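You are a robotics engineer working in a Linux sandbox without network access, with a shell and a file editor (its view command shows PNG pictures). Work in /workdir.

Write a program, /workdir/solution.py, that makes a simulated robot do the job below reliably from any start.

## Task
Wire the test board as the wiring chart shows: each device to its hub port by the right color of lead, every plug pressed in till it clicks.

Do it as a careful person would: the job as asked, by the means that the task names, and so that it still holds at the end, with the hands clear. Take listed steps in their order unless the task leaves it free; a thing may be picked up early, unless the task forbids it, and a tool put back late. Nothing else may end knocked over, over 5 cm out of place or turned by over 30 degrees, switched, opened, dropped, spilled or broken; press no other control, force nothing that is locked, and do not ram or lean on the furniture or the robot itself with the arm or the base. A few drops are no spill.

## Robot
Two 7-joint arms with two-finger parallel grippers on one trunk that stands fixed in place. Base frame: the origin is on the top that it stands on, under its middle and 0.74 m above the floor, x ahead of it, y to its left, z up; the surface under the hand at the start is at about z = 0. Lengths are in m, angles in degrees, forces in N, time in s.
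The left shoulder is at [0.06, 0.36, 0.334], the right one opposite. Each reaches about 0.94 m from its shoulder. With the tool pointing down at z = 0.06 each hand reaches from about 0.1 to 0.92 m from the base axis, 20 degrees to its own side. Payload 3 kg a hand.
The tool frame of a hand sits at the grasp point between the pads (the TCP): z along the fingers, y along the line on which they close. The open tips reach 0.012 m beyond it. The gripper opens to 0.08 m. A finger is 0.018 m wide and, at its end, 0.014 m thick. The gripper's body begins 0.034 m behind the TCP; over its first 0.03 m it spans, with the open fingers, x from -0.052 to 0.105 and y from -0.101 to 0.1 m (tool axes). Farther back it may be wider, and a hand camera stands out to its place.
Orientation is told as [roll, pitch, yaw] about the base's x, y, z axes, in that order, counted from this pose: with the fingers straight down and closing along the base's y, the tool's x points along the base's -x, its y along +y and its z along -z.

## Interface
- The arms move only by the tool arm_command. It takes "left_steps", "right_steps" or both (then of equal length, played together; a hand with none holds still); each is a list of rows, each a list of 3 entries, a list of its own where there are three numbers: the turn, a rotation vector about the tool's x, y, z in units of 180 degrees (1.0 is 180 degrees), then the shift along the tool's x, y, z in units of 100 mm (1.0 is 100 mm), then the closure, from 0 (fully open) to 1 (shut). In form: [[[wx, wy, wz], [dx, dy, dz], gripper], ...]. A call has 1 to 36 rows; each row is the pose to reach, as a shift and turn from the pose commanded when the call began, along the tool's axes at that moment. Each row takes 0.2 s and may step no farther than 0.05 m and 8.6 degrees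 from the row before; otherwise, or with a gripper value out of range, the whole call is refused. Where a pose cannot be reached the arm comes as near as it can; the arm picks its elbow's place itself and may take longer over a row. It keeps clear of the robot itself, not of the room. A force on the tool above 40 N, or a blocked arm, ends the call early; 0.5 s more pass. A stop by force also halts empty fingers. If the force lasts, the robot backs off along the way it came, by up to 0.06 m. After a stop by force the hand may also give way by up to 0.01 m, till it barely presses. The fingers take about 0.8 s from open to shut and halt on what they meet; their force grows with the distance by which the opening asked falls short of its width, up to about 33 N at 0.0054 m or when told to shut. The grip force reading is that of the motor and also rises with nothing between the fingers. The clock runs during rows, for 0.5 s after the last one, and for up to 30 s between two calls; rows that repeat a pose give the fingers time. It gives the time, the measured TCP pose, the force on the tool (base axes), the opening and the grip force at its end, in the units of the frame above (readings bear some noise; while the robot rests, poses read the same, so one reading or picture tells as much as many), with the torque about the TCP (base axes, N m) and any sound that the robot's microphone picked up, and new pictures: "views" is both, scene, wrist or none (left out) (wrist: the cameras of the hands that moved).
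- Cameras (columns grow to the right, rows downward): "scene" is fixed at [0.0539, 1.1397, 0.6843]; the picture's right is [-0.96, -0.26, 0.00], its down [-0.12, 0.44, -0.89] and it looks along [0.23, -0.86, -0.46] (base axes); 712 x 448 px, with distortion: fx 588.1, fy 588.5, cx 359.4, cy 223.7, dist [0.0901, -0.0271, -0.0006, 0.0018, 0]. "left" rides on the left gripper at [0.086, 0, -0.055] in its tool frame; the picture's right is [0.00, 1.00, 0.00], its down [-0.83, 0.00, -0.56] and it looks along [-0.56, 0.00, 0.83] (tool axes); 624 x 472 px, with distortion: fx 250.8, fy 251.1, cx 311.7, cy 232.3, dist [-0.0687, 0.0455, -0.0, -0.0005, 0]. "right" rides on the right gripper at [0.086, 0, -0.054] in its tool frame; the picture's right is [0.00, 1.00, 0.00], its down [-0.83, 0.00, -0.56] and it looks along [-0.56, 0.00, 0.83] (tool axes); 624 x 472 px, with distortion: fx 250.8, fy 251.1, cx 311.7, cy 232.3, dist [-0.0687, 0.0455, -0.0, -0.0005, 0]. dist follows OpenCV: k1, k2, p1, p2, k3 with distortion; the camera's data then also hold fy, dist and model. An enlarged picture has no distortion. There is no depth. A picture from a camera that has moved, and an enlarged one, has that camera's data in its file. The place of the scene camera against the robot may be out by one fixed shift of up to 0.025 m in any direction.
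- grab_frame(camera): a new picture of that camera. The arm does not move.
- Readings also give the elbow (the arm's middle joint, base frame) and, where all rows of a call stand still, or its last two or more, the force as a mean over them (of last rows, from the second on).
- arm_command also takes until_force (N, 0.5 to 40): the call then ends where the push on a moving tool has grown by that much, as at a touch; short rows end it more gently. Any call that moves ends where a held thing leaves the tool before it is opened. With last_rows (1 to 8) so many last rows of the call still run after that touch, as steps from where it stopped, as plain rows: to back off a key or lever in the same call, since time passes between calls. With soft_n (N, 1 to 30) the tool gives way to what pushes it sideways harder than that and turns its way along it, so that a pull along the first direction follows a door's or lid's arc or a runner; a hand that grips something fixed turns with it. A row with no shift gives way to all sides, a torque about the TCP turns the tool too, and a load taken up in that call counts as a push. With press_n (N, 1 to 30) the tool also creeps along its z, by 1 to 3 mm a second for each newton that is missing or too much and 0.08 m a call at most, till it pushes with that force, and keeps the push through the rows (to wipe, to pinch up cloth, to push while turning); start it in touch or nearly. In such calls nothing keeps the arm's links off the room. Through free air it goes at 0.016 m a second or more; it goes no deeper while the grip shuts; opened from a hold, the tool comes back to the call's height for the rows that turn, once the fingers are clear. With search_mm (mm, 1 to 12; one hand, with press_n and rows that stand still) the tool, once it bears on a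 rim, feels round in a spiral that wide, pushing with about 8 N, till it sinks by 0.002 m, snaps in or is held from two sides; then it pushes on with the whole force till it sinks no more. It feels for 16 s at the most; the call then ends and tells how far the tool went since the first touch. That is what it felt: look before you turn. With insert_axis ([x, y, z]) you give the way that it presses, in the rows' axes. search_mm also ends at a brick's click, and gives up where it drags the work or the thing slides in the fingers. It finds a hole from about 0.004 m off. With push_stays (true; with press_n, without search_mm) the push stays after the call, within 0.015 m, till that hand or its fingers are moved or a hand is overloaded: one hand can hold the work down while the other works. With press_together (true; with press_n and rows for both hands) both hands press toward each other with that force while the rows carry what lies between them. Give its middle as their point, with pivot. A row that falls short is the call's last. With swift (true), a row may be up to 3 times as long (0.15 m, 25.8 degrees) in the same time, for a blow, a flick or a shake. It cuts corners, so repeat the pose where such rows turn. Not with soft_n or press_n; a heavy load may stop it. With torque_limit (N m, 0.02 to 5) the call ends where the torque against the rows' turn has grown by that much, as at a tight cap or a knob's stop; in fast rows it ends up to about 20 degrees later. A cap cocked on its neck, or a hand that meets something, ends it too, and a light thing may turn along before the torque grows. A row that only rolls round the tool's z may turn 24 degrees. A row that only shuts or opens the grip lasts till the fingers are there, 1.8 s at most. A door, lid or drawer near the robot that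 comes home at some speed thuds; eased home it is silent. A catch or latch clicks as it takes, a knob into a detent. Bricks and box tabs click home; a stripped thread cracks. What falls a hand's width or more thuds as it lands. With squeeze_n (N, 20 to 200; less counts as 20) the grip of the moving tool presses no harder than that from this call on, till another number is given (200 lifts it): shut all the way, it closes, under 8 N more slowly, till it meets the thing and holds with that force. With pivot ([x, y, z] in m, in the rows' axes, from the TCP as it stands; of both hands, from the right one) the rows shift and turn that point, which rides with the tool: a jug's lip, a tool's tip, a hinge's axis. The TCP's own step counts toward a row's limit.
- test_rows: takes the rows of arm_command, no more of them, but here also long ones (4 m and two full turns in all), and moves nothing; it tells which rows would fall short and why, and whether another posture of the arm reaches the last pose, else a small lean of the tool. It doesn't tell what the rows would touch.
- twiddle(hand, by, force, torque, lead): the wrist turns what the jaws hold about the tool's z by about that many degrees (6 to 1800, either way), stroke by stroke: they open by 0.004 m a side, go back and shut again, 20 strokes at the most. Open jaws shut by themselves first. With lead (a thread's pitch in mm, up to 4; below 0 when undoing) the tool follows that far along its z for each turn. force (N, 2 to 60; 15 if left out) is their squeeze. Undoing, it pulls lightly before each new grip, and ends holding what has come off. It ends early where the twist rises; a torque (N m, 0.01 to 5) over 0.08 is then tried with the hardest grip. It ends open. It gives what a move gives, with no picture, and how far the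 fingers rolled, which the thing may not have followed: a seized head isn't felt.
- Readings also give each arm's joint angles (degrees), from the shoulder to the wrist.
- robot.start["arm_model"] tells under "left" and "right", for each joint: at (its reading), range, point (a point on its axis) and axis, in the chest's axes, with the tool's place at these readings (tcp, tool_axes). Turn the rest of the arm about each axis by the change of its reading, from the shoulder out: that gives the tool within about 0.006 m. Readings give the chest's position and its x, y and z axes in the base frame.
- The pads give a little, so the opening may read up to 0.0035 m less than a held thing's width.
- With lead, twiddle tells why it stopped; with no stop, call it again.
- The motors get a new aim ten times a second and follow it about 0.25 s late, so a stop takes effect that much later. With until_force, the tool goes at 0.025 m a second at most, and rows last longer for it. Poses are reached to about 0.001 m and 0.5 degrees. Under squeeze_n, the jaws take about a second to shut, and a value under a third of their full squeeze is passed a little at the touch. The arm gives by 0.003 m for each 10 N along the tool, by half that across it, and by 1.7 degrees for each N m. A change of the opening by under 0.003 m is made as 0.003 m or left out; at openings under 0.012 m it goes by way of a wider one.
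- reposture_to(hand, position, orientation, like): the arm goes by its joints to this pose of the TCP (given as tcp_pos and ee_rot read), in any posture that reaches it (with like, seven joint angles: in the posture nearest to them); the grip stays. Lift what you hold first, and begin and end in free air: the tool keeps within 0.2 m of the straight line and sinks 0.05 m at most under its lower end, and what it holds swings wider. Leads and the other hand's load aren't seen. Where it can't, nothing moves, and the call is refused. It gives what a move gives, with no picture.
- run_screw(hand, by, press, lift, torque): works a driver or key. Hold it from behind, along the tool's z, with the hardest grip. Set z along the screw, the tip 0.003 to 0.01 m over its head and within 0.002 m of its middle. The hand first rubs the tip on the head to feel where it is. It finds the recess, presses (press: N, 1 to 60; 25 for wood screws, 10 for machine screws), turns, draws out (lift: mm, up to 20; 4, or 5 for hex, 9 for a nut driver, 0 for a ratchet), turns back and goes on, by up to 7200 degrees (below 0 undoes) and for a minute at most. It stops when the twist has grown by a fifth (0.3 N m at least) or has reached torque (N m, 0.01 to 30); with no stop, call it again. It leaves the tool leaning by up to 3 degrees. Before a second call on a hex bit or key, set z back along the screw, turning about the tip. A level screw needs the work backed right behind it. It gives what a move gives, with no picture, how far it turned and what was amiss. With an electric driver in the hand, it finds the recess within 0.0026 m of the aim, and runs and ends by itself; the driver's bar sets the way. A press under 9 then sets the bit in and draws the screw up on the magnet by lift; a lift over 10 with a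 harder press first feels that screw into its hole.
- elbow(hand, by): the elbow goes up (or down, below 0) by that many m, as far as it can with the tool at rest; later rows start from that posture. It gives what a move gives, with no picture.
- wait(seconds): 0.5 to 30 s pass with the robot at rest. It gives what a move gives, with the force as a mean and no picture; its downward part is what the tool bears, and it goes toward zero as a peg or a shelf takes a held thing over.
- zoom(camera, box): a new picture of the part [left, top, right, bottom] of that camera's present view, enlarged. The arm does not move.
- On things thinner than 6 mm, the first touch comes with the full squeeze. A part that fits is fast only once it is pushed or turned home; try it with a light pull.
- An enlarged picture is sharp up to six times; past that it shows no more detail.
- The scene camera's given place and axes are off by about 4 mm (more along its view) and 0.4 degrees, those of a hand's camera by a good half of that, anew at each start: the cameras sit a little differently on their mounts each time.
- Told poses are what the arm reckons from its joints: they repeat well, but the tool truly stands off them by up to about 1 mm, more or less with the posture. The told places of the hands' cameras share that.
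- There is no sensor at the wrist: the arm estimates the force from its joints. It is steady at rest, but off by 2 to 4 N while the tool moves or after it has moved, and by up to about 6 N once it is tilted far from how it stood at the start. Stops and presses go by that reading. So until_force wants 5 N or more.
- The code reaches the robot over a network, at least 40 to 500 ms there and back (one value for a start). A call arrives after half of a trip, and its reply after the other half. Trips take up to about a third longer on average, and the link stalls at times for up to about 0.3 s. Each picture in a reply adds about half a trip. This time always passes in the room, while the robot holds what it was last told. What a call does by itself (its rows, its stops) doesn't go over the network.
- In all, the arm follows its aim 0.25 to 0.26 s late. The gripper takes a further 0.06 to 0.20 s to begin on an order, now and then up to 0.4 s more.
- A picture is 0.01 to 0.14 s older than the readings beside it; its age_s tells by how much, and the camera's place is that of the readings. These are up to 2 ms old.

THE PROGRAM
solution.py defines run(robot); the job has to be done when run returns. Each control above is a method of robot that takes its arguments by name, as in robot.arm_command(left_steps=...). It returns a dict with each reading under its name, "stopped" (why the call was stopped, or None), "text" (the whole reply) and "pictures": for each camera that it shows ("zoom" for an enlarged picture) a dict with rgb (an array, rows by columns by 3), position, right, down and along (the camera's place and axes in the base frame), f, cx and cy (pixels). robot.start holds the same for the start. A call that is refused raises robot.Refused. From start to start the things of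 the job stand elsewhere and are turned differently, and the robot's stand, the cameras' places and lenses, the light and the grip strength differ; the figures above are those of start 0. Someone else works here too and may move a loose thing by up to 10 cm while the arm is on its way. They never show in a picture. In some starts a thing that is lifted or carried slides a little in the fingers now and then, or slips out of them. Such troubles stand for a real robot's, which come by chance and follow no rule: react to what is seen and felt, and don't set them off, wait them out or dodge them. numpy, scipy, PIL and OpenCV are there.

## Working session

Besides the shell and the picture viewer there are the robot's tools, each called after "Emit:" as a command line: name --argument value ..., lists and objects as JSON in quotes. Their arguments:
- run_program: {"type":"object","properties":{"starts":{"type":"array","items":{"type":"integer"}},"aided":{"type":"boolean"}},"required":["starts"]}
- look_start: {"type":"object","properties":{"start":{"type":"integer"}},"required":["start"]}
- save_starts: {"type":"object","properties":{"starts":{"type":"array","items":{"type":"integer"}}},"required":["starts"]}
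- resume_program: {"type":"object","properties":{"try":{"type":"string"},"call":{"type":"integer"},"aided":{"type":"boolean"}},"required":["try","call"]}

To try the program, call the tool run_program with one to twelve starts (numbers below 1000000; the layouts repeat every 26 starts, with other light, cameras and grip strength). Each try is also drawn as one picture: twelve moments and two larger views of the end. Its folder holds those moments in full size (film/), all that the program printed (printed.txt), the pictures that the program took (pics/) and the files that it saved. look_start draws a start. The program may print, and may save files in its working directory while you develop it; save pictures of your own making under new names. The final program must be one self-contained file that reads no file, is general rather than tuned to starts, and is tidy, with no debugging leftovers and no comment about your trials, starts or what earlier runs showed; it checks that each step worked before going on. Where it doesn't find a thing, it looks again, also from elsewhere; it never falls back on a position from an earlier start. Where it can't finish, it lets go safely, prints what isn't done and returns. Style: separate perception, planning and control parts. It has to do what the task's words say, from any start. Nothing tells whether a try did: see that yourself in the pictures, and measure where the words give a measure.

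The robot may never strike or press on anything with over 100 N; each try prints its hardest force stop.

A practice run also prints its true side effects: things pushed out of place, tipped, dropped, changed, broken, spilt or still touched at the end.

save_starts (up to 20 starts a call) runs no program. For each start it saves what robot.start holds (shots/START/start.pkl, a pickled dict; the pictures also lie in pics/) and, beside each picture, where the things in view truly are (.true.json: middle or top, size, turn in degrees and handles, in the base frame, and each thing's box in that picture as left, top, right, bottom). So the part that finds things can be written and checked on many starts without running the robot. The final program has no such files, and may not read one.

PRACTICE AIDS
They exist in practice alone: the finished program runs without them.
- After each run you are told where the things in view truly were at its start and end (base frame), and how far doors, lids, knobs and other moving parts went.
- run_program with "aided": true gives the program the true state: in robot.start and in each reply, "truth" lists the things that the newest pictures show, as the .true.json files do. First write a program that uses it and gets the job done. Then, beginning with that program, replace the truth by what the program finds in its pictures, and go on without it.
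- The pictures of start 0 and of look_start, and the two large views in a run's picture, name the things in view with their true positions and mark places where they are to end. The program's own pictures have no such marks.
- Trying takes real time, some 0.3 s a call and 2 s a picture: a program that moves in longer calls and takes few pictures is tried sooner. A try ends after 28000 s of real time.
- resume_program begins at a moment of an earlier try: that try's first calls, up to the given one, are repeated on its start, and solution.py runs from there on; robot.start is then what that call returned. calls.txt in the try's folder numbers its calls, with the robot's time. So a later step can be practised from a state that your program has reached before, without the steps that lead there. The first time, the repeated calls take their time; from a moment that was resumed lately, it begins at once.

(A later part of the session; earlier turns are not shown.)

```bash
cd /workdir; python3 -c "
import pickle, json, numpy as np
for i in range(26):
    s=pickle.load(open(f'shots/{i}/start.pkl','rb'))
    th={}
    for c in ['scene','left','right']:
        for t in json.load(open(f'shots/{i}/pics/000_{c}.true.json'))['things']:
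            th[(t['name'],tuple(t['centre']))]=t
    print(i, 'L',np.round(s['left_tcp_pos'],2),'R',np.round(s['right_tcp_pos'],2),'ch',s['chest position'],'cam',np.round(s['pictures']['scene']['position'],2))
    out=[]
    for (n,c),t in sorted(th.items()):
        if 'plug' in n: out.append('%s(%.2f,%.2f)'%(n[:1],c[0],c[1]))
        elif 'lead' not in n: out.append('%s %s %s'%(n,c,t.get('yaw')))
    print('   ',' '.join(out))
"
```

```text
0 L [0.5  0.31 0.29] R [ 0.55 -0.11  0.31] ch [0.0001, 0.0, 0.3341] cam [0.05 1.14 0.68]
    b(0.37,-0.26) b(0.42,-0.26) g(0.24,0.30) g(0.29,0.29) p(0.43,0.28) p(0.48,0.28) r(0.34,0.28) r(0.38,0.31) wiring chart (0.625, 0.061, 0.133) -96.0 y(0.22,-0.32) y(0.26,-0.29)
1 L [0.52 0.3  0.27] R [ 0.64 -0.1   0.27] ch [-0.0, -0.0002, 0.3341] cam [ 0.06 -0.84  0.44]
    b(0.42,-0.30) b(0.46,-0.27) g(0.23,0.25) parts carton (0.687, 0.55, 0.032) -85.0 p(0.46,0.30) p(0.50,0.32) r(0.34,0.31) r(0.39,0.32) wiring chart (0.653, 0.041, 0.133) -87.0 y(0.28,-0.26) y(0.33,-0.26)
2 L [0.55 0.3  0.36] R [ 0.62 -0.19  0.32] ch [0.0001, -0.0, 0.3339] cam [ 0.06 -0.87  0.32]
    b(0.40,-0.27) b(0.44,-0.24) g(0.20,0.29) g(0.24,0.28) p(0.42,0.25) p(0.47,0.25) r(0.33,0.28) r(0.37,0.31) wiring chart (0.606, 0.024, 0.133) -92.0 y(0.22,-0.26) y(0.27,-0.26)
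3 L [0.61 0.25 0.31] R [ 0.46 -0.26  0.31] ch [0.0002, -0.0001, 0.334] cam [-0.03 -0.01  1.03]
    b(0.39,-0.38) b(0.44,-0.35) g(0.14,0.05) g(0.19,0.05) p(0.41,0.19) p(0.46,0.19) r(0.45,0.10) r(0.49,0.10) wiring chart (0.591, -0.218, 0.133) -84.0 y(0.21,-0.40) y(0.26,-0.38)
4 L [0.51 0.43 0.31] R [ 0.49 -0.01  0.28] ch [0.0001, -0.0002, 0.334] cam [0.1  0.93 0.44]
    b(0.35,-0.24) b(0.40,-0.26) g(0.19,0.36) g(0.24,0.36) p(0.36,0.40) p(0.41,0.40) r(0.33,0.32) r(0.38,0.32) wiring chart (0.612, 0.104, 0.133) -89.0 y(0.22,-0.23) y(0.27,-0.25)
5 L [0.5  0.35 0.28] R [ 0.59 -0.17  0.36] ch [-0.0001, -0.0, 0.3339] cam [0.1  0.15 1.06]
    b(0.39,-0.33) b(0.43,-0.31) g(0.17,0.30) g(0.22,0.30) p(0.43,0.24) p(0.48,0.27) r(0.32,0.28) r(0.37,0.27) wiring chart (0.644, 0.071, 0.133) -88.0 y(0.28,-0.30) y(0.33,-0.31)
6 L [0.53 0.39 0.28] R [ 0.59 -0.18  0.32] ch [0.0001, -0.0, 0.334] cam [ 0.01 -0.86  0.36]
    b(0.43,-0.32) b(0.47,-0.29) g(0.26,0.26) parts bin (0.675, 0.55, 0.038) -87.0 parts carton (0.687, 0.55, 0.032) -85.0 p(0.52,0.28) p(0.56,0.27) r(0.33,0.32) r(0.38,0.32) wiring chart (0.633, -0.04, 0.133) -85.0 y(0.24,-0.32) y(0.29,-0.32)
7 L [0.54 0.3  0.31] R [ 0.54 -0.16  0.34] ch [-0.0001, -0.0002, 0.334] cam [-0.04 -0.05  1.03]
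    b(0.39,-0.31) b(0.44,-0.33) g(0.23,0.32) g(0.28,0.31) p(0.41,0.29) p(0.44,0.29) r(0.32,0.33) r(0.37,0.31) wiring chart (0.632, 0.121, 0.133) -84.0 y(0.17,-0.27) y(0.22,-0.27)
8 L [0.54 0.39 0.35] R [ 0.52 -0.09  0.33] ch [-0.0, -0.0001, 0.3342] cam [-0.07 -0.04  1.05]
    b(0.41,-0.30) b(0.46,-0.30) g(0.25,0.26) g(0.30,0.26) p(0.45,0.27) p(0.50,0.30) r(0.35,0.28) r(0.40,0.29) wiring chart (0.557, -0.017, 0.133) -92.0 y(0.26,-0.30) y(0.31,-0.28)
9 L [0.51 0.31 0.3 ] R [ 0.57 -0.14  0.36] ch [-0.0, 0.0002, 0.3341] cam [0.19 0.88 0.41]
    b(0.43,-0.31) b(0.47,-0.29) g(0.16,0.26) g(0.20,0.23) p(0.43,0.25) p(0.48,0.25) r(0.34,0.27) r(0.39,0.27) wiring chart (0.628, 0.096, 0.133) -95.0 y(0.20,-0.31) y(0.24,-0.28)
10 L [0.53 0.31 0.32] R [ 0.58 -0.14  0.27] ch [0.0, 0.0001, 0.3339] cam [ 0.03 -0.04  1.06]
    b(0.42,-0.28) b(0.47,-0.29) g(0.16,0.29) g(0.20,0.27) p(0.44,0.27) p(0.49,0.29) r(0.34,0.31) r(0.39,0.31) wiring chart (0.592, 0.017, 0.133) -93.0 y(0.26,-0.31) y(0.31,-0.34)
11 L [0.56 0.11 0.37] R [ 0.54 -0.37  0.27] ch [-0.0001, -0.0001, 0.3341] cam [0.13 0.79 0.51]
    b(0.32,-0.35) b(0.37,-0.35) g(0.12,0.14) g(0.17,0.12) parts carton (0.687, -0.53, 0.032) -90.0 p(0.49,0.17) p(0.54,0.18) r(0.33,0.15) r(0.38,0.16) y(0.22,-0.35) y(0.27,-0.35)
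12 L [0.52 0.34 0.35] R [ 0.48 -0.08  0.36] ch [-0.0, 0.0003, 0.334] cam [-0.06 -0.07  1.02]
    b(0.35,-0.27) b(0.40,-0.27) g(0.14,0.22) g(0.19,0.19) p(0.50,0.20) p(0.55,0.23) r(0.34,0.32) r(0.39,0.30) wiring chart (0.56, -0.062, 0.133) -83.0 y(0.24,-0.32) y(0.29,-0.33)
13 L [0.51 0.31 0.37] R [ 0.68 -0.13  0.29] ch [-0.0, -0.0, 0.3341] cam [0.04 0.84 0.51]
    b(0.46,-0.20) b(0.50,-0.22) g(0.23,0.32) g(0.28,0.32) parts carton (0.687, -0.43, 0.032) -90.0 p(0.45,0.18) p(0.50,0.18) r(0.34,0.28) r(0.39,0.28) wiring chart (0.626, 0.09, 0.133) -90.0 y(0.29,-0.27)
14 L [0.48 0.32 0.32] R [ 0.51 -0.16  0.36] ch [-0.0001, -0.0, 0.3339] cam [-0.01  0.83  0.41]
    b(0.38,-0.32) b(0.43,-0.32) g(0.24,0.28) g(0.29,0.29) parts bin (0.675, 0.55, 0.038) -87.0 parts carton (0.687, 0.55, 0.032) -85.0 p(0.50,0.27) p(0.55,0.27) r(0.45,0.17) r(0.50,0.20) wiring chart (0.648, -0.042, 0.133) -92.0 y(0.31,-0.28)
15 L [0.52 0.42 0.3 ] R [ 0.55 -0.11  0.28] ch [0.0, -0.0002, 0.334] cam [-0.02 -0.    1.04]
    b(0.32,-0.28) b(0.37,-0.28) g(0.21,0.31) g(0.26,0.29) p(0.52,0.21) p(0.57,0.23) r(0.33,0.27) r(0.38,0.28) wiring chart (0.643, -0.081, 0.133) -93.0 y(0.23,-0.31) y(0.27,-0.30)
16 L [0.54 0.26 0.29] R [ 0.55 -0.23  0.3 ] ch [-0.0, -0.0001, 0.3339] cam [-0.37 -1.91  1.03]
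    b(0.34,-0.34) b(0.38,-0.36) g(0.12,0.11) parts bin (0.675, -0.48, 0.038) -92.0 parts bin (0.675, 0.5, 0.038) -87.0 parts carton (0.687, -0.48, 0.032) -90.0 parts carton (0.687, 0.5, 0.032) -85.0 p(0.45,0.26) p(0.50,0.28) r(0.38,0.25) wiring chart (0.573, -0.152, 0.133) -89.0 y(0.22,-0.35) y(0.27,-0.36)
17 L [0.5  0.4  0.31] R [ 0.51 -0.15  0.3 ] ch [-0.0001, 0.0001, 0.334] cam [ 0.03 -0.04  1.07]
    b(0.43,-0.28) b(0.47,-0.31) g(0.20,0.30) g(0.24,0.28) p(0.43,0.31) p(0.48,0.29) r(0.31,0.27) r(0.36,0.27) wiring chart (0.567, 0.002, 0.133) -96.0 y(0.25,-0.27) y(0.30,-0.29)
18 L [0.64 0.23 0.3 ] R [ 0.49 -0.22  0.36] ch [0.0001, 0.0001, 0.3341] cam [ 0.05 -0.93  0.4 ]
    b(0.41,-0.37) b(0.46,-0.39) parts bin (0.675, 0.45, 0.038) -87.0 parts carton (0.687, 0.45, 0.032) -85.0 p(0.43,0.21) p(0.48,0.21) r(0.33,0.17) r(0.38,0.16) wiring chart (0.627, -0.102, 0.133) -92.0 y(0.27,-0.37) y(0.31,-0.39)
19 L [0.52 0.41 0.33] R [ 0.56 -0.1   0.29] ch [-0.0, -0.0, 0.334] cam [0.05 0.87 0.45]
    b(0.37,-0.30) b(0.42,-0.28) g(0.24,0.25) g(0.29,0.27) p(0.45,0.26) p(0.50,0.25) r(0.34,0.29) r(0.39,0.29) wiring chart (0.595, -0.037, 0.133) -101.0 y(0.22,-0.30) y(0.26,-0.27)
20 L [0.51 0.47 0.28] R [0.61 0.   0.32] ch [-0.0, -0.0, 0.3341] cam [ 0.1  -0.82  0.38]
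    b(0.39,-0.23) b(0.43,-0.21) g(0.24,0.34) g(0.29,0.31) p(0.57,0.26) p(0.62,0.24) r(0.44,0.21) r(0.49,0.21) wiring chart (0.593, -0.062, 0.133) -84.0 y(0.18,-0.20) y(0.23,-0.20)
21 L [0.46 0.32 0.3 ] R [ 0.55 -0.15  0.36] ch [0.0001, -0.0001, 0.334] cam [ 0.01 -0.85  0.33]
    b(0.35,-0.28) b(0.40,-0.28) parts bin (0.675, 0.55, 0.038) -87.0 parts carton (0.687, 0.55, 0.032) -85.0 p(0.56,0.19) p(0.61,0.18) r(0.33,0.27) r(0.37,0.30) wiring chart (0.592, -0.116, 0.133) -93.0 y(0.26,-0.27) y(0.31,-0.28)
22 L [0.53 0.39 0.34] R [ 0.61 -0.2   0.27] ch [0.0001, -0.0001, 0.334] cam [0.17 0.71 0.76]
    b(0.39,-0.28) b(0.44,-0.29) g(0.15,0.28) g(0.20,0.25) parts carton (0.687, -0.43, 0.032) -90.0 p(0.43,0.28) p(0.47,0.27) r(0.34,0.29) r(0.39,0.30) y(0.24,-0.27) y(0.29,-0.27)
23 L [0.63 0.25 0.26] R [ 0.58 -0.27  0.36] ch [-0.0, -0.0001, 0.3339] cam [ 0.05 -0.96  0.44]
    b(0.45,-0.36) b(0.50,-0.38) g(0.18,0.09) parts bin (0.675, 0.45, 0.038) -87.0 parts carton (0.687, 0.45, 0.032) -85.0 p(0.47,0.18) p(0.52,0.20) r(0.31,0.22) r(0.36,0.23) wiring chart (0.57, -0.096, 0.133) -80.0 y(0.17,-0.36) y(0.22,-0.36)
24 L [0.6  0.17 0.3 ] R [ 0.46 -0.31  0.31] ch [0.0002, -0.0002, 0.3342] cam [ 0.01 -0.95  0.32]
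    b(0.39,-0.38) b(0.43,-0.40) g(0.21,0.15) parts carton (0.687, 0.45, 0.032) -85.0 p(0.46,0.17) p(0.51,0.16) r(0.35,0.18) r(0.40,0.18) wiring chart (0.612, -0.174, 0.133) -84.0 y(0.16,-0.41) y(0.21,-0.39)
25 L [0.58 0.22 0.3 ] R [ 0.58 -0.36  0.36] ch [0.0002, -0.0, 0.3341] cam [ 0.07 -0.93  0.55]
    b(0.37,-0.38) b(0.42,-0.37) g(0.15,0.10) parts bin (0.675, 0.45, 0.038) -87.0 parts carton (0.687, 0.45, 0.032) -85.0 p(0.44,0.22) p(0.49,0.20) r(0.32,0.16) r(0.37,0.15) wiring chart (0.592, -0.105, 0.133) -80.0 y(0.27,-0.42) y(0.31,-0.40)
```

```bash
mkdir -p /workdir/dev && cd /workdir && cat > solution.py <<'EOF'
import pickle, json
import numpy as np
from scipy.spatial.transform import Rotation as Rot

DOWN = np.diag([-1.0, 1.0, -1.0])

def rot_of(rpy):
    return Rot.from_euler('xyz', rpy, degrees=True).as_matrix() @ DOWN

def rows_to(p0, R0, p1, R1, grip):
    rv = Rot.from_matrix(R0.T @ R1).as_rotvec()
    d = R0.T @ (p1 - p0)
    n = int(max(1, np.ceil(np.linalg.norm(d) / 0.04), np.ceil(np.degrees(np.linalg.norm(rv)) / 8)))
    return [[list(rv * k / n / np.pi), list(d * k / n * 10), grip] for k in range(1, n + 1)]

def run(robot):
    st = [robot.start]
    print(json.dumps(robot.start.get('truth'))[:3000])
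    def go(hand, p, rpy, grip=0.0, views='wrist'):
        s = st[0]
        r = robot.arm_command(**{hand + '_steps': rows_to(np.array(s[hand + '_tcp_pos']), rot_of(s[hand + '_ee_rot']), np.array(p, float), rot_of(rpy), grip)}, views=views)
        st[0] = r
        print(r['text'])
        return r
    out = []
    r = go('left', [0.35, 0.33, 0.3], [0, 20, 0]); out.append(r)
    r = go('right', [0.30, -0.02, 0.25], [0, 34, 0]); out.append(r)
    print(json.dumps(r.get('truth')))
    r = go('right', [0.30, -0.02, 0.12], [0, 34, 0]); out.append(r)
    out.append(robot.zoom(camera='right', box=[208, 157, 416, 315]))
    r = go('left', [0.46, 0.28, 0.05], [0, 20, 0]); out.append(r)
    out.append(robot.zoom(camera='left', box=[208, 157, 416, 315]))
    print(out[-1]['text'])
    print({k: v for k, v in out[-1]['pictures']['zoom'].items() if k != 'rgb'})
    print([k for k in r])
    print([k for k in dir(robot)])
EOF
```

```text
(no output)
```

Emit:
run_program --starts '[0]' --aided true

```text
start 0: the program ran to its end; ended at 7 s after 6 calls; force stops 0; side effects: none; picture: runs/003_start0/film.png
truly, at the start (base frame, m): red lead middle [0.308, 0.374, 0.005]; red plug middle [0.339, 0.278, 0.007], turned 33.0 degrees; red plug middle [0.381, 0.306, 0.007], turned 31.0 degrees; yellow lead middle [0.288, -0.389, 0.004]; yellow plug middle [0.219, -0.316, 0.008], turned 29.0 degrees; yellow plug middle [0.263, -0.292, 0.008], turned -151.0 degrees; blue lead middle [0.385, -0.355, 0.004]; blue plug middle [0.366, -0.257, 0.008], turned 176.0 degrees; blue plug middle [0.416, -0.26, 0.008], turned -3.0 degrees; green lead middle [0.283, 0.393, 0.004]; green plug middle [0.238, 0.305, 0.008], turned 168.0 degrees; green plug middle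 [0.286, 0.293, 0.008], turned -9.0 degrees; purple lead middle [0.455, 0.373, 0.004]; purple plug middle [0.43, 0.276, 0.008], turned 0.0 degrees; purple plug middle [0.48, 0.276, 0.008], turned 180.0 degrees; wiring chart middle [0.625, 0.061, 0.133], turned -96.0 degrees
truly, at the end (base frame, m): red lead middle [0.308, 0.374, 0.005]; red plug middle [0.339, 0.278, 0.007], turned 33.0 degrees; red plug middle [0.381, 0.306, 0.007], turned 31.0 degrees; yellow lead middle [0.288, -0.389, 0.004]; yellow plug middle [0.219, -0.316, 0.008], turned 29.0 degrees; yellow plug middle [0.263, -0.292, 0.008], turned -151.0 degrees; blue lead middle [0.385, -0.355, 0.004]; blue plug middle [0.366, -0.257, 0.008], turned 176.0 degrees; blue plug middle [0.416, -0.26, 0.008], turned -3.0 degrees; green lead middle [0.283, 0.393, 0.004]; green plug middle [0.238, 0.305, 0.008], turned 168.0 degrees; green plug middle [0.286, 0.293, 0.008], turned -9.0 degrees; purple lead middle [0.455, 0.373, 0.004]; purple plug middle [0.43, 0.276, 0.008], turned 0.0 degrees; purple plug middle [0.48, 0.276, 0.008], turned 180.0 degrees; wiring chart middle [0.625, 0.061, 0.133], turned -96.0 degrees
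1
left_gripper_force: 0.1
left_joint angles: [3.7, -31.4, 1.1, 151.6, 2.0, 79.8, 3.7]
left_elbow: [-0.0342, 0.3641, 0.6471]
right_tcp_pos: [0.3002, -0.0197, 0.1201]
right_ee_rot: [-0.1, 34.3, 0.0]
right_force: [-2.6, 0.5, -1.2]
right_wrist_torque: [-0.18, -0.16, 0.11]
right_finger_gap: 0.0801
right_gripper_force: 0.1
right_joint angles: [30.9, 13.5, 15.2, 136.3, 24.4, 58.0, 28.3]
right_elbow: [0.1789, -0.2641, 0.623]
right joints allow a turn about the tool's z of: [90.0, -300.0]
chest position: [0.0001, 0.0, 0.3341]
chest axes: [[1.0, 0.0, 0.0], [0.0, 1.0, 0.0], [0.0, 0.0, 1.0]]
time: 7.1
left_tcp_pos: [0.4605, 0.2797, 0.0492]
left_ee_rot: [0.0, 20.3, -0.1]
left_force: [0.0, 0.2, 0.0]
left_wrist_torque: [-0.09, -0.06, 0.01]
left_finger_gap: 0.0801
left_gripper_force: 0.1
left_joint angles: [6.2, 19.7, 3.9, 139.7, 3.4, 40.7, 7.0]
left_elbow: [0.2421, 0.3338, 0.6038]
right_tcp_pos: [0.3, -0.0198, 0.1192]
right_ee_rot: [-0.1, 34.1, -0.1]
right_force: [-2.3, 0.9, -1.2]
right_wrist_torque: [-0.11, -0.17, 0.21]
right_finger_gap: 0.0801
right_gripper_force: 0.1
right_joint angles: [30.9, 13.6, 15.2, 136.4, 24.4, 57.7, 28.3]
right_elbow: [0.1789, -0.2641, 0.623]
left joints allow a turn about the tool's z of: [260.0, -120.0]
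chest position: [0.0001, 0.0, 0.3341]
chest axes: [[1.0, 0.0, 0.0], [0.0, 1.0, 0.0], [0.0, 0.0, 1.0]]
2.94 times; it has an f, cx and cy of its own
{'position': array([0.3994, 0.2804, 0.1311]), 'right': array([ 0.0028,  1.    , -0.0019]), 'down': array([ 0.9702, -0.0022,  0.2425]), 'along': array([ 0.2425, -0.0026, -0.9702]), 'f': 736.5, 'cx': 310.7, 'cy': 224.3, 'age_s': 0.043}
['stopped', 'text', 'time', 'left_tcp_pos', 'left_ee_rot', 'left_force', 'left_wrist_torque', 'left_finger_gap', 'left_gripper_force', 'left_joint angles', 'left_elbow', 'right_tcp_pos', 'right_ee_rot', 'right_force', 'right_wrist_torque', 'right_finger_gap', 'right_gripper_force', 'right_joint angles', 'right_elbow', "left joints allow a turn about the tool's z of", 'chest position', 'chest axes', 'truth', 'pictures']
['Refused', '__class__', '__delattr__', '__dict__', '__dir__', '__doc__', '__eq__', '__firstlineno__', '__format__', '__ge__', '__getattr__', '__getattribute__', '__getstate__', '__gt__', '__hash__', '__init__', '__init_subclass__', '__le__', '__lt__', '__module__', '__ne__', '__new__', '__reduce__', '__reduce_ex__', '__repr__', '__setattr__', '__sizeof__', '__static_attributes__', '__str__', '__subclasshook__', '__weakref__', '_answer', '_n', 'start']
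```

```bash
cd /workdir; ls -R runs/003_start0; cat runs/003_start0/calls.txt | cut -c1-300; grep -n '"name"' runs/003_start0/printed.txt | tail -1 | python3 -c "
import sys,json
l=sys.stdin.read(); l=l[l.index(':')+1:]
t=json.loads(l)
t=t['things'] if isinstance(t,dict) else t
print([x['name'] for x in t])"
```

```text
runs/003_start0:
calls.txt
film
film.png
pics
printed.txt
solution.py

runs/003_start0/film:
00_0s.png
01_0s.png
02_0s.png
03_5s.png
04_5s.png
05_5s.png
06_5s.png
07_5s.png
08_5s.png
09_7s.png
10_7s.png
11_7s.png

runs/003_start0/pics:
000_left.json
000_left.png
000_right.json
000_right.png
000_scene.json
000_scene.png
001_left.json
001_left.png
002_right.json
002_right.png
003_right.json
003_right.png
004_zoom.json
004_zoom.png
006_left.json
006_left.png
007_zoom.json
007_zoom.png
1 1.4 s arm_command
2 3.5 s arm_command
3 4.9 s arm_command
4 5.1 s zoom
5 7.1 s arm_command
6 7.3 s zoom
['red lead', 'red plug', 'red plug', 'yellow lead', 'yellow plug', 'yellow plug', 'blue lead', 'blue plug', 'blue plug', 'green lead', 'green plug', 'green plug', 'purple lead', 'purple plug', 'purple plug', 'wiring chart']
```

View /workdir/runs/003_start0/pics/002_right.png

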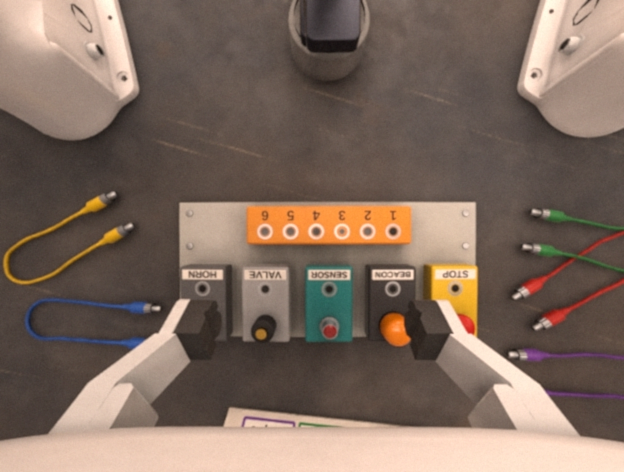

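View /workdir/runs/003_start0/pics/004_zoom.png

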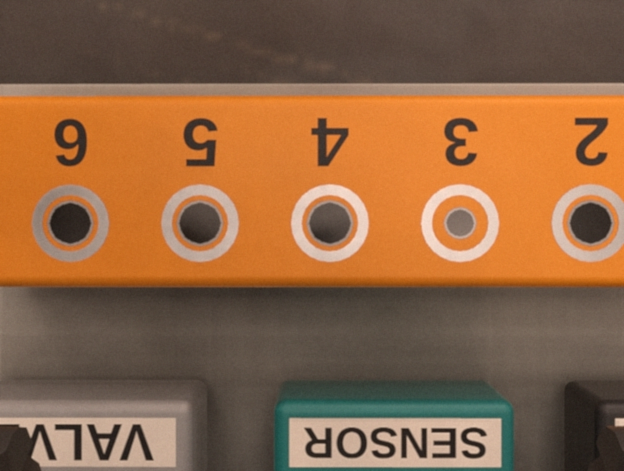

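View /workdir/runs/003_start0/pics/007_zoom.png

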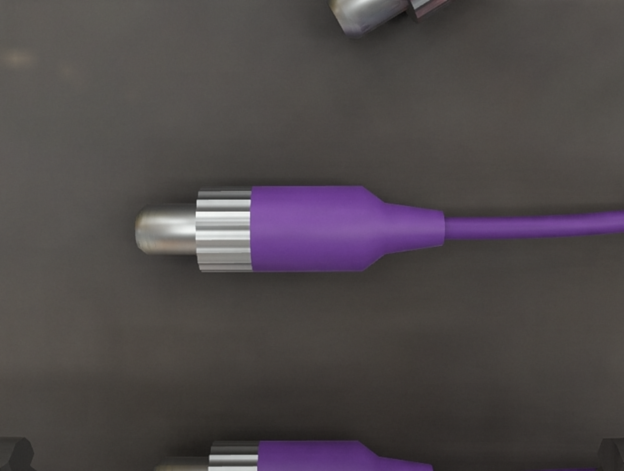

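View /workdir/runs/003_start0/film.png

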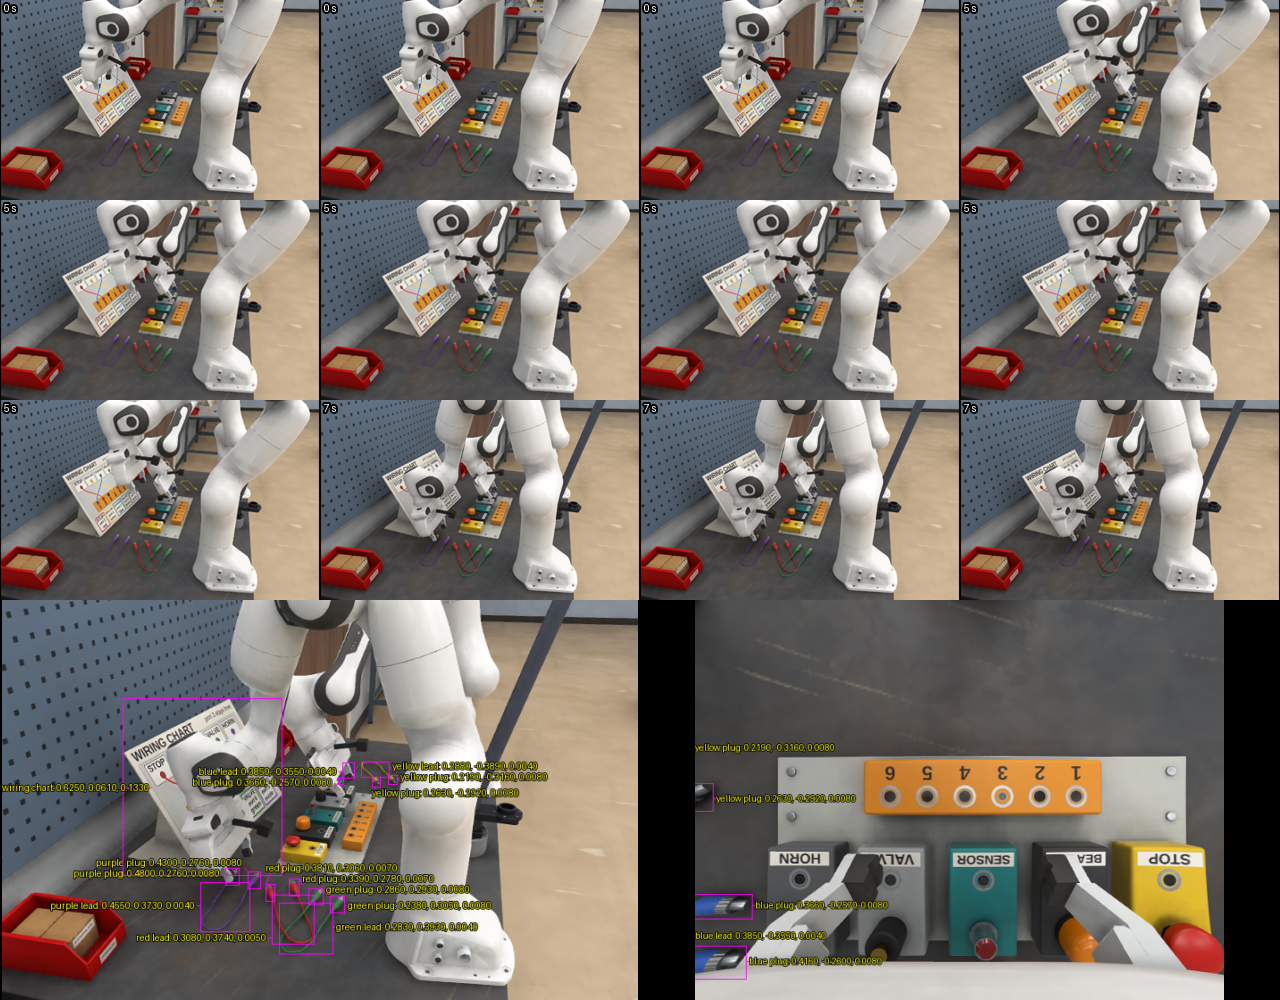

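```bash
cd /workdir && cat > dev/base.py <<'EOF'
import pickle, json
import numpy as np, cv2
from scipy.spatial.transform import Rotation as Rot

DOWN = np.diag([-1.0, 1.0, -1.0])

def rot_of(rpy):
    return Rot.from_euler('xyz', rpy, degrees=True).as_matrix() @ DOWN

def unit(v):
    v = np.asarray(v, float); return v / np.linalg.norm(v)

def frame(z, x):
    z = unit(z); x = unit(np.asarray(x, float) - np.dot(x, z) * z)
    return np.column_stack([x, np.cross(z, x), z])

class Bot:
    def __init__(s, robot):
        s.r = robot; s.s = robot.start; s.grip = {h: (0.0 if s.s[h+'_finger_gap']>0.07 else 1.0) for h in ('left','right')}; s.log = []
    def pose(s, h):
        return np.array(s.s[h + '_tcp_pos']), rot_of(s.s[h + '_ee_rot'])
    def show(s, h, tag=''):
        r = s.s
        extra = [l for l in r['text'].split('\n') if not l.startswith(('left_', 'right_', 'chest', 'time', 'left joints', 'right joints'))]
        print(tag, h, 't', r['time'], r[h + '_tcp_pos'], r[h + '_ee_rot'], 'F', r[h + '_force'], 'gap', r[h + '_finger_gap'], r[h + '_gripper_force'], 'q', r[h+'_joint angles'], r['stopped'], extra)
    def go(s, h, p, R=None, grip=None, step=0.04, rstep=8, hold=1, tag='', **kw):
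        p0, R0 = s.pose(h)
        R = R0 if R is None else R
        if grip is not None: s.grip[h] = grip
        rv = Rot.from_matrix(R0.T @ R).as_rotvec(); d = R0.T @ (np.asarray(p, float) - p0)
        n = int(max(1, np.ceil(np.linalg.norm(d) / step), np.ceil(np.degrees(np.linalg.norm(rv)) / rstep)))
        rows = [[list(rv * k / n / np.pi), list(d * k / n * 10), s.grip[h]] for k in range(1, n + 1)]
        rows += [rows[-1]] * hold
        s.s = s.r.arm_command(**{h + '_steps': rows[:36]}, **kw)
        s.show(h, tag)
        return s.s
    def close(s, h, g, n=2, **kw):
        s.grip[h] = g
        s.s = s.r.arm_command(**{h + '_steps': [[[0,0,0],[0,0,0],g]] * n}, **kw)
        s.show(h, 'grip')
        return s.s
    def pic(s, cam, name, box=None):
        r = s.r.grab_frame(camera=cam) if box is None else s.r.zoom(camera=cam, box=box)
        p = r['pictures'][cam if box is None else 'zoom']
        cv2.imwrite(name + '.png', p['rgb'][:, :, ::-1])
        pickle.dump((p, {k: v for k, v in s.s.items() if k != 'pictures'}), open(name + '.pkl', 'wb'))
        if 'truth' in r: s.truth = r['truth']
        return p

def things(r):
    t = r['truth']
    return t['things'] if isinstance(t, dict) else t
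EOF
cat > dev/e1.py <<'EOF'
def run(robot):
    b = Bot(robot)
    T = things(robot.start)
    b.go('left', [0.35, 0.38, 0.33], rot_of([0, 20, 0]))
    b.go('right', [0.30, -0.02, 0.20], rot_of([0, 34, 0]), hold=3); b.pic('right', 'b0')
    b.go('right', [0.33, -0.12, 0.14], rot_of([20, 15, 0]), hold=3); b.pic('right', 'b1')
    b.go('right', [0.26, -0.02, 0.10], rot_of([0, -10, 0]), hold=3); b.pic('right', 'b2')
    b.go('right', [0.26, -0.02, 0.20], rot_of([0, 0, 0]))
    pl = [t for t in T if t['name'] == 'yellow plug']
    lead = [t for t in T if t['name'] == 'yellow lead'][0]
    print(pl, lead)
    c = np.array(pl[1]['centre']); yaw = np.radians(pl[1]['yaw'] + 90)
    a = np.array([np.cos(yaw), np.sin(yaw), 0])
    if a @ (c - np.array(lead['centre'])) < 0: a = -a
    R = frame([0, 0, -1], -a)
    g = c + a * 0.0
    b.go('right', [g[0], g[1], 0.12], R, grip=0.55, hold=2); b.pic('right', 'p0')
    b.go('right', [g[0], g[1], 0.014], R, step=0.02, hold=2); b.pic('right', 'p1')
    b.close('right', 1.0); b.pic('right', 'p2')
    for z in (0.06, 0.15, 0.25, 0.40):
        b.go('right', [g[0], g[1], z], R, step=0.02, hold=3); b.pic('scene', 's%d' % (z * 100))
    b.s = robot.wait(seconds=3); b.pic('scene', 's41'); b.pic('right', 'p3')
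    print([t for t in things({'truth': b.truth}) if 'yellow' in t['name']])
EOF
cat dev/base.py dev/e1.py > solution.py
```

```text
(no output)
```

Emit:
run_program --starts '[1]' --aided true

```text
start 1: the program ran to its end; ended at 30 s after 25 calls; force stops 0; side effects: none; picture: runs/004_start1/film.png
truly, at the start (base frame, m): red lead middle [0.352, 0.412, 0.004]; red plug middle [0.344, 0.312, 0.008], turned -171.0 degrees; red plug middle [0.393, 0.321, 0.008], turned -171.0 degrees; yellow lead middle [0.306, -0.359, 0.004]; yellow plug middle [0.278, -0.263, 0.008], turned 2.0 degrees; yellow plug middle [0.327, -0.261, 0.008], turned -178.0 degrees; blue lead middle [0.483, -0.372, 0.004]; blue plug middle [0.419, -0.296, 0.008], turned -156.0 degrees; blue plug middle [0.464, -0.274, 0.008], turned 26.0 degrees; green lead middle [0.263, 0.338, 0.004]; green plug middle [0.225, 0.246, 0.008], turned -37.0 degrees; purple lead middle [0.44, 0.397, 0.004]; purple plug middle [0.457, 0.298, 0.008], turned 24.0 degrees; purple plug middle [0.502, 0.319, 0.008], turned -156.0 degrees; wiring chart middle [0.653, 0.041, 0.133], turned -87.0 degrees; parts carton middle [0.687, 0.55, 0.032], turned -85.0 degrees
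truly, at the end (base frame, m): red lead middle [0.352, 0.412, 0.004]; red plug middle [0.344, 0.312, 0.008], turned -171.0 degrees; red plug middle [0.393, 0.321, 0.008], turned -171.0 degrees; yellow lead middle [0.306, -0.359, 0.004]; yellow plug middle [0.278, -0.263, 0.008], turned 2.0 degrees; yellow plug middle [0.327, -0.261, 0.008], turned -178.0 degrees; blue lead middle [0.483, -0.372, 0.004]; blue plug middle [0.419, -0.296, 0.008], turned -156.0 degrees; blue plug middle [0.464, -0.274, 0.008], turned 26.0 degrees; green lead middle [0.263, 0.338, 0.004]; green plug middle [0.185, 0.276, 0.008], turned 143.0 degrees; green plug middle [0.225, 0.246, 0.008], turned -37.0 degrees; purple lead middle [0.44, 0.397, 0.004]; purple plug middle [0.457, 0.298, 0.008], turned 24.0 degrees; purple plug middle [0.502, 0.319, 0.008], turned -156.0 degrees
2] F [1.0, 0.0, 0.2] gap 0.0799 0.1 q [31.3, 4.4, 24.6, 157.7, -38.7, 16.0, 93.1] None []
 right t 10.9 [0.2596, -0.0199, 0.2] [-0.2, 0.1, 0.1] F [1.0, 0.8, -1.3] gap 0.0799 0.1 q [41.9, -14.0, 18.6, 155.6, 7.2, 38.2, 54.2] None []
[{'name': 'yellow plug', 'centre': [0.278, -0.263, 0.008], 'size': [0.015, 0.015, 0.053], 'yaw': 2.0, 'tilt': 90, 'foot_top_z': [0.0, 0.015]}, {'name': 'yellow plug', 'centre': [0.327, -0.261, 0.008], 'size': [0.015, 0.015, 0.053], 'yaw': -178.0, 'tilt': 90, 'foot_top_z': [0.0, 0.015]}] {'name': 'yellow lead', 'centre': [0.306, -0.359, 0.004], 'corners': [[0.278, -0.288, 0.008], [0.289, -0.411, 0.002], [0.326, -0.413, 0.002], [0.328, -0.286, 0.008]], 'top_z': 0.008}
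 right t 14.3 [0.3277, -0.261, 0.1196] [0.0, -0.3, 92.3] F [0.9, 1.4, 0.1] gap 0.0359 0.1 q [62.7, -23.6, -57.7, 173.7, -46.9, 27.3, -41.6] None []
 right t 15.7 [0.3283, -0.2611, 0.0742] [-0.3, 0.0, 92.1] F [-0.4, 0.9, 1.0] gap 0.0359 0.2 q [88.4, -4.9, -79.1, 173.7, -35.1, 8.4, -48.1] None ["right hand out of reach, approached as far as the arm can: row 3 (row 3: the arm would meet the robot's body; short by 0.007 m and 0.0 degrees)"]
grip right t 17.2 [0.3281, -0.2613, 0.0741] [-0.3, 0.1, 92.2] F [-0.4, 0.9, 0.9] gap 0.0 22.8 q [88.3, -4.8, -79.1, 173.8, -35.1, 8.4, -48.1] None []
 right t 18.1 [0.3281, -0.2613, 0.0741] [-0.3, 0.0, 92.2] F [-0.4, 0.9, 0.9] gap 0.0 22.4 q [88.3, -4.8, -79.1, 173.8, -35.1, 8.4, -48.1] None ["right hand out of reach, approached as far as the arm can: row 1 (row 1: the arm would meet the robot's body; short by 0.014 m and 0.0 degrees)"]
 right t 20.2 [0.3273, -0.2614, 0.1497] [0.1, 0.2, 91.9] F [-0.4, 0.0, -1.8] gap 0.0 22.6 q [62.0, -35.9, -56.7, 173.1, -49.7, 40.2, -38.7] None []
 right t 22.7 [0.3263, -0.2607, 0.2504] [0.1, 0.1, 91.9] F [-0.5, 1.3, -1.6] gap 0.0 22.6 q [59.0, -55.7, -42.5, 168.1, -38.1, 65.0, -41.7] None []
 right t 25.6 [0.327, -0.2616, 0.3992] [-0.1, 0.0, 91.9] F [0.6, 0.9, -1.9] gap 0.0 22.6 q [62.5, -61.0, -29.6, 150.5, -25.7, 87.2, -43.5] None []
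[{'name': 'yellow lead', 'centre': [0.306, -0.359, 0.004], 'corners': [[0.278, -0.288, 0.008], [0.289, -0.411, 0.002], [0.326, -0.413, 0.002], [0.328, -0.286, 0.008]], 'top_z': 0.008}, {'name': 'yellow plug', 'centre': [0.278, -0.263, 0.008], 'size': [0.015, 0.015, 0.053], 'yaw': 2.0, 'tilt': 90, 'foot_top_z': [0.0, 0.015]}, {'name': 'yellow plug', 'centre': [0.327, -0.261, 0.008], 'size': [0.015, 0.015, 0.053], 'yaw': -178.0, 'tilt': 90, 'foot_top_z': [0.0, 0.015]}]
```

```bash
cd /workdir; ls runs/004_start1 | head -50; head -5 runs/004_start1/printed.txt | cut -c1-250; python3 -c "
import cv2,numpy as np
d='runs/004_start1/'
ims=[cv2.imread(d+n+'.png') for n in ['b0','b1','b2','p2']]
cv2.imwrite('view/a.png',np.vstack([np.hstack(ims[:2]),np.hstack(ims[2:])]))"
```

```text
b0.pkl
b0.png
b1.pkl
b1.png
b2.pkl
b2.png
calls.txt
film
film.png
p0.pkl
p0.png
p1.pkl
p1.png
p2.pkl
p2.png
p3.pkl
p3.png
pics
printed.txt
s15.pkl
s15.png
s25.pkl
s25.png
s40.pkl
s40.png
s41.pkl
s41.png
s6.pkl
s6.png
solution.py
 left t 1.8 [0.3505, 0.3804, 0.3304] [-0.1, 20.0, -0.1] F [0.3, -0.9, 1.3] gap 0.0799 0.1 q [-1.7, -33.1, -1.4, 148.3, -1.7, 84.8, -2.4] None []
 right t 4.7 [0.2998, -0.0205, 0.2001] [-0.1, 33.9, -0.2] F [0.3, 0.1, 0.8] gap 0.0799 0.0 q [28.1, 2.9, 17.2, 135.5, 24.4, 68.7, 31.2] None []
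 right t 6.8 [0.3299, -0.1199, 0.1397] [20.0, 15.0, 0.1] F [-0.5, 1.8, -0.2] gap 0.0799 0.1 q [24.8, -6.7, 11.5, 159.8, 47.7, 36.5, -2.6] None []
 right t 9.3 [0.2603, -0.0198, 0.1003] [0.2, -9.9, -0.2] F [1.0, 0.0, 0.2] gap 0.0799 0.1 q [31.3, 4.4, 24.6, 157.7, -38.7, 16.0, 93.1] None []
 right t 10.9 [0.2596, -0.0199, 0.2] [-0.2, 0.1, 0.1] F [1.0, 0.8, -1.3] gap 0.0799 0.1 q [41.9, -14.0, 18.6, 155.6, 7.2, 38.2, 54.2] None []
```

View /workdir/view/a.png

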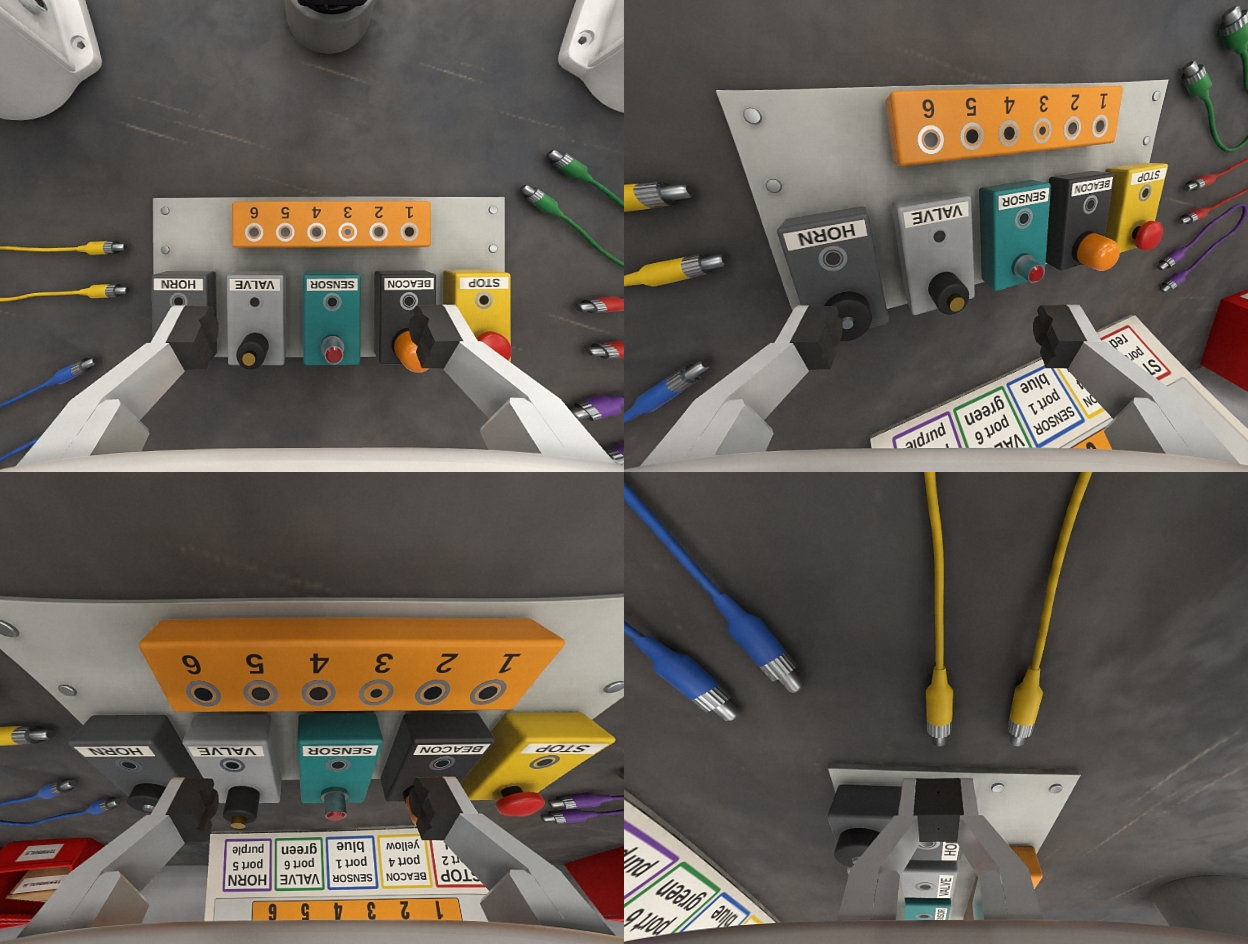

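```bash
cd /workdir; cat > dev/geo.py <<'EOF'
import numpy as np, cv2, pickle
def KD(p):
    return np.array([[p['f'],0,p['cx']],[0,p.get('fy',p['f']),p['cy']],[0,0,1.]]), np.array(p.get('dist',np.zeros(5)),float)
def ray(p,uv):
    K,D=KD(p); n=cv2.undistortPointsIter(np.array(uv,float).reshape(-1,1,2),K,D,None,None,(3,50,1e-9)).reshape(-1,2)[0]
    d=p['right']*n[0]+p['down']*n[1]+p['along']; return d/np.linalg.norm(d)
def tri(obs):
    A=np.zeros((3,3));b=np.zeros(3)
    for p,uv in obs:
        d=ray(p,uv);M=np.eye(3)-np.outer(d,d);A+=M;b+=M@p['position']
    X=np.linalg.solve(A,b)
    e=[np.linalg.norm(np.cross(ray(p,uv),X-p['position'])) for p,uv in obs]
    return X,max(e)
def onz(p,uv,z):
    d=ray(p,uv); return p['position']+d*(z-p['position'][2])/d[2]
def load(f): return pickle.load(open(f,'rb'))
EOF
python3 -c "
import sys; sys.path.insert(0,'dev')
from geo import *
P=[load('runs/004_start1/b%d.pkl'%i)[0] for i in range(3)]
off=[(0,0),(624,0),(0,472)]
def T(n,*uv):
    X,e=tri([(P[i],(u[0]-off[i][0],u[1]-off[i][1])) for i,u in enumerate(uv) if u]); print(n,np.round(X*1000,1),round(e*1000,1))
T('h6',(254,232),(931,139),(203,693))
T('h5',(285,232),(972,136),(260,693))
T('h4',(316,232),(1009,133),(318,693))
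T('h1',(409,232),(1099,126),(488,692))
T('horn',(178,301),(833,258),(129,765))
T('valve',(254,302),(939,236),(232,765))
T('sensor',(331,302),(1023,218),(338,765))
T('beacon',(408,301),(1092,204),(442,763))
T('stop',(484,300),(1145,193),(544,762))
T('valvetop',(248,359),(956,304),(238,825))
T('sensortop',(334,355),(1035,273),(335,814))
T('stoptop',None,(1150,236),(521,803))
T('horntop',None,(848,322),(147,803))
T('beacontop',(413,355),(1103,256),None)
T('plate0',(153,198),(716,90),None)
T('plate1',(505,197),(1168,80),None)
T('hub0',(233,202),(893,93),(139,644))
T('hub1',(430,202),(1122,87),(566,641))
T('hub2',(233,247),(900,166),(170,710))
T('hub3',(430,246),(1119,144),(520,709))
T('sens0',(305,275),(991,184),(301,740))
T('sens1',(360,275),(1049,177),(381,740))
T('sens2',(305,365),(992,290),(308,802))
"
python3 -c "
import cv2,numpy as np
d='/workdir/runs/004_start1/'
a=cv2.imread(d+'s6.png');b=cv2.imread(d+'s25.png')
cv2.imwrite('/workdir/view/a.png',np.hstack([a,b]))"
```

```text
h6 [259.2 -79.8  35.2] 0.6
h5 [259.5 -47.7  35.1] 0.5
h4 [259.5 -15.6  35.2] 0.5
h1 [259.7  81.6  34.2] 0.7
horn [ 331.5 -160.5   36. ] 0.2
valve [332.  -80.2  35.4] 0.4
sensor [3.319e+02 1.000e-01 3.540e+01] 0.7
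beacon [331.3  80.6  36.2] 1.1
stop [332.3 162.   34.6] 0.2
valvetop [378.5 -80.2  62.9] 0.2
sensortop [378.7   0.7  53.9] 0.6
stoptop [380.  165.7  46.1] 0.4
horntop [ 377.5 -161.5   46.8] 2.1
beacontop [376.9  75.7  60.4] 0.1
plate0 [ 219.6 -204.9    7.6] 0.5
plate1 [219.8 207.4   5.2] 0.3
hub0 [ 228.4 -102.2   33.9] 0.6
hub1 [228.6 104.8  32.5] 0.4
hub2 [ 274.6 -103.8   33.6] 2.1
hub3 [274.9 106.1  35.4] 2.9
sens0 [301.8 -27.8  32.6] 4.6
sens1 [301.9  28.6  34.5] 3.2
sens2 [402.1 -26.5  30.4] 3.9
```

View /workdir/view/a.png

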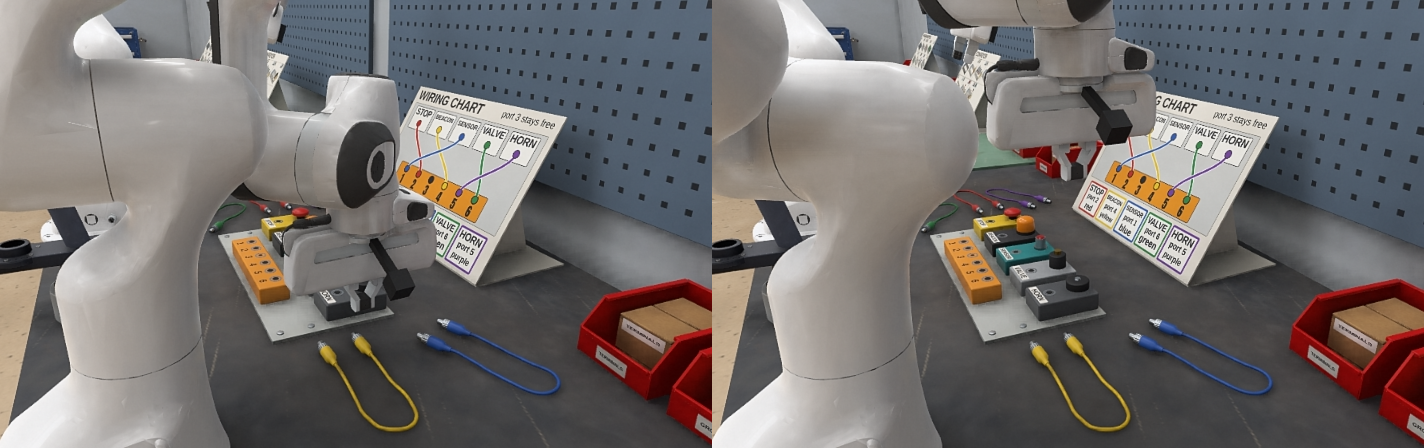

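```bash
cd /workdir; cat > dev/e2.py <<'EOF'
def run(robot):
    b = Bot(robot)
    T = things(robot.start)
    def test(h, p, R):
        p0, R0 = b.pose(h)
        rv = Rot.from_matrix(R0.T @ R).as_rotvec(); d = R0.T @ (np.asarray(p, float) - p0)
        r = robot.test_rows(**{h + '_steps': [[list(rv / np.pi), list(d * 10), 1.0]]})
        print('TEST', h, p, r['text'], [k for k in r])
    test('right', [0.327, -0.261, 0.014], rot_of([0, 0, 92]))
    test('right', [0.327, -0.261, 0.014], rot_of([0, 0, -88]))
    test('right', [0.327, -0.261, 0.014], rot_of([0, 0, 0]))
    test('right', [0.42, -0.296, 0.014], rot_of([0, 0, -66]))
    test('left', [0.327, -0.261, 0.014], rot_of([0, 0, -88]))
    test('left', [0.17, -0.36, 0.014], rot_of([0, 0, -88]))
    test('left', [0.64, -0.1, 0.27], rot_of([0, 0, 0]))
    b.go('left', [0.40, 0.38, 0.33], rot_of([0, 0, 0]))
    b.go('right', [0.42, -0.2, 0.30], rot_of([0, 0, 0]))
    pl = [t for t in T if t['name'] == 'blue plug']
    lead = [t for t in T if t['name'] == 'blue lead'][0]
    c = np.array(pl[1]['centre']); yaw = np.radians(pl[1]['yaw'] + 90)
    a = np.array([np.cos(yaw), np.sin(yaw), 0])
    if a @ (c - np.array(lead['centre'])) < 0: a = -a
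    R = frame([0, 0, -1], a)
    g = c + a * 0.0155
    b.go('right', [g[0], g[1], 0.12], R, grip=0.55, hold=2); b.pic('right', 'p0')
    b.go('right', [g[0], g[1], 0.014], R, step=0.02, hold=2); b.pic('right', 'p1')
    b.close('right', 1.0); b.pic('right', 'p2')
    for z in (0.06, 0.15, 0.25, 0.40):
        b.go('right', [g[0], g[1], z], R, step=0.02, hold=3); b.pic('scene', 's%d' % (z * 100))
    b.s = robot.wait(seconds=3); b.pic('scene', 's41'); b.pic('right', 'p3')
    print([t for t in things({'truth': b.truth}) if 'blue' in t['name']])
EOF
cat dev/base.py dev/e2.py > solution.py
```

```text
(no output)
```

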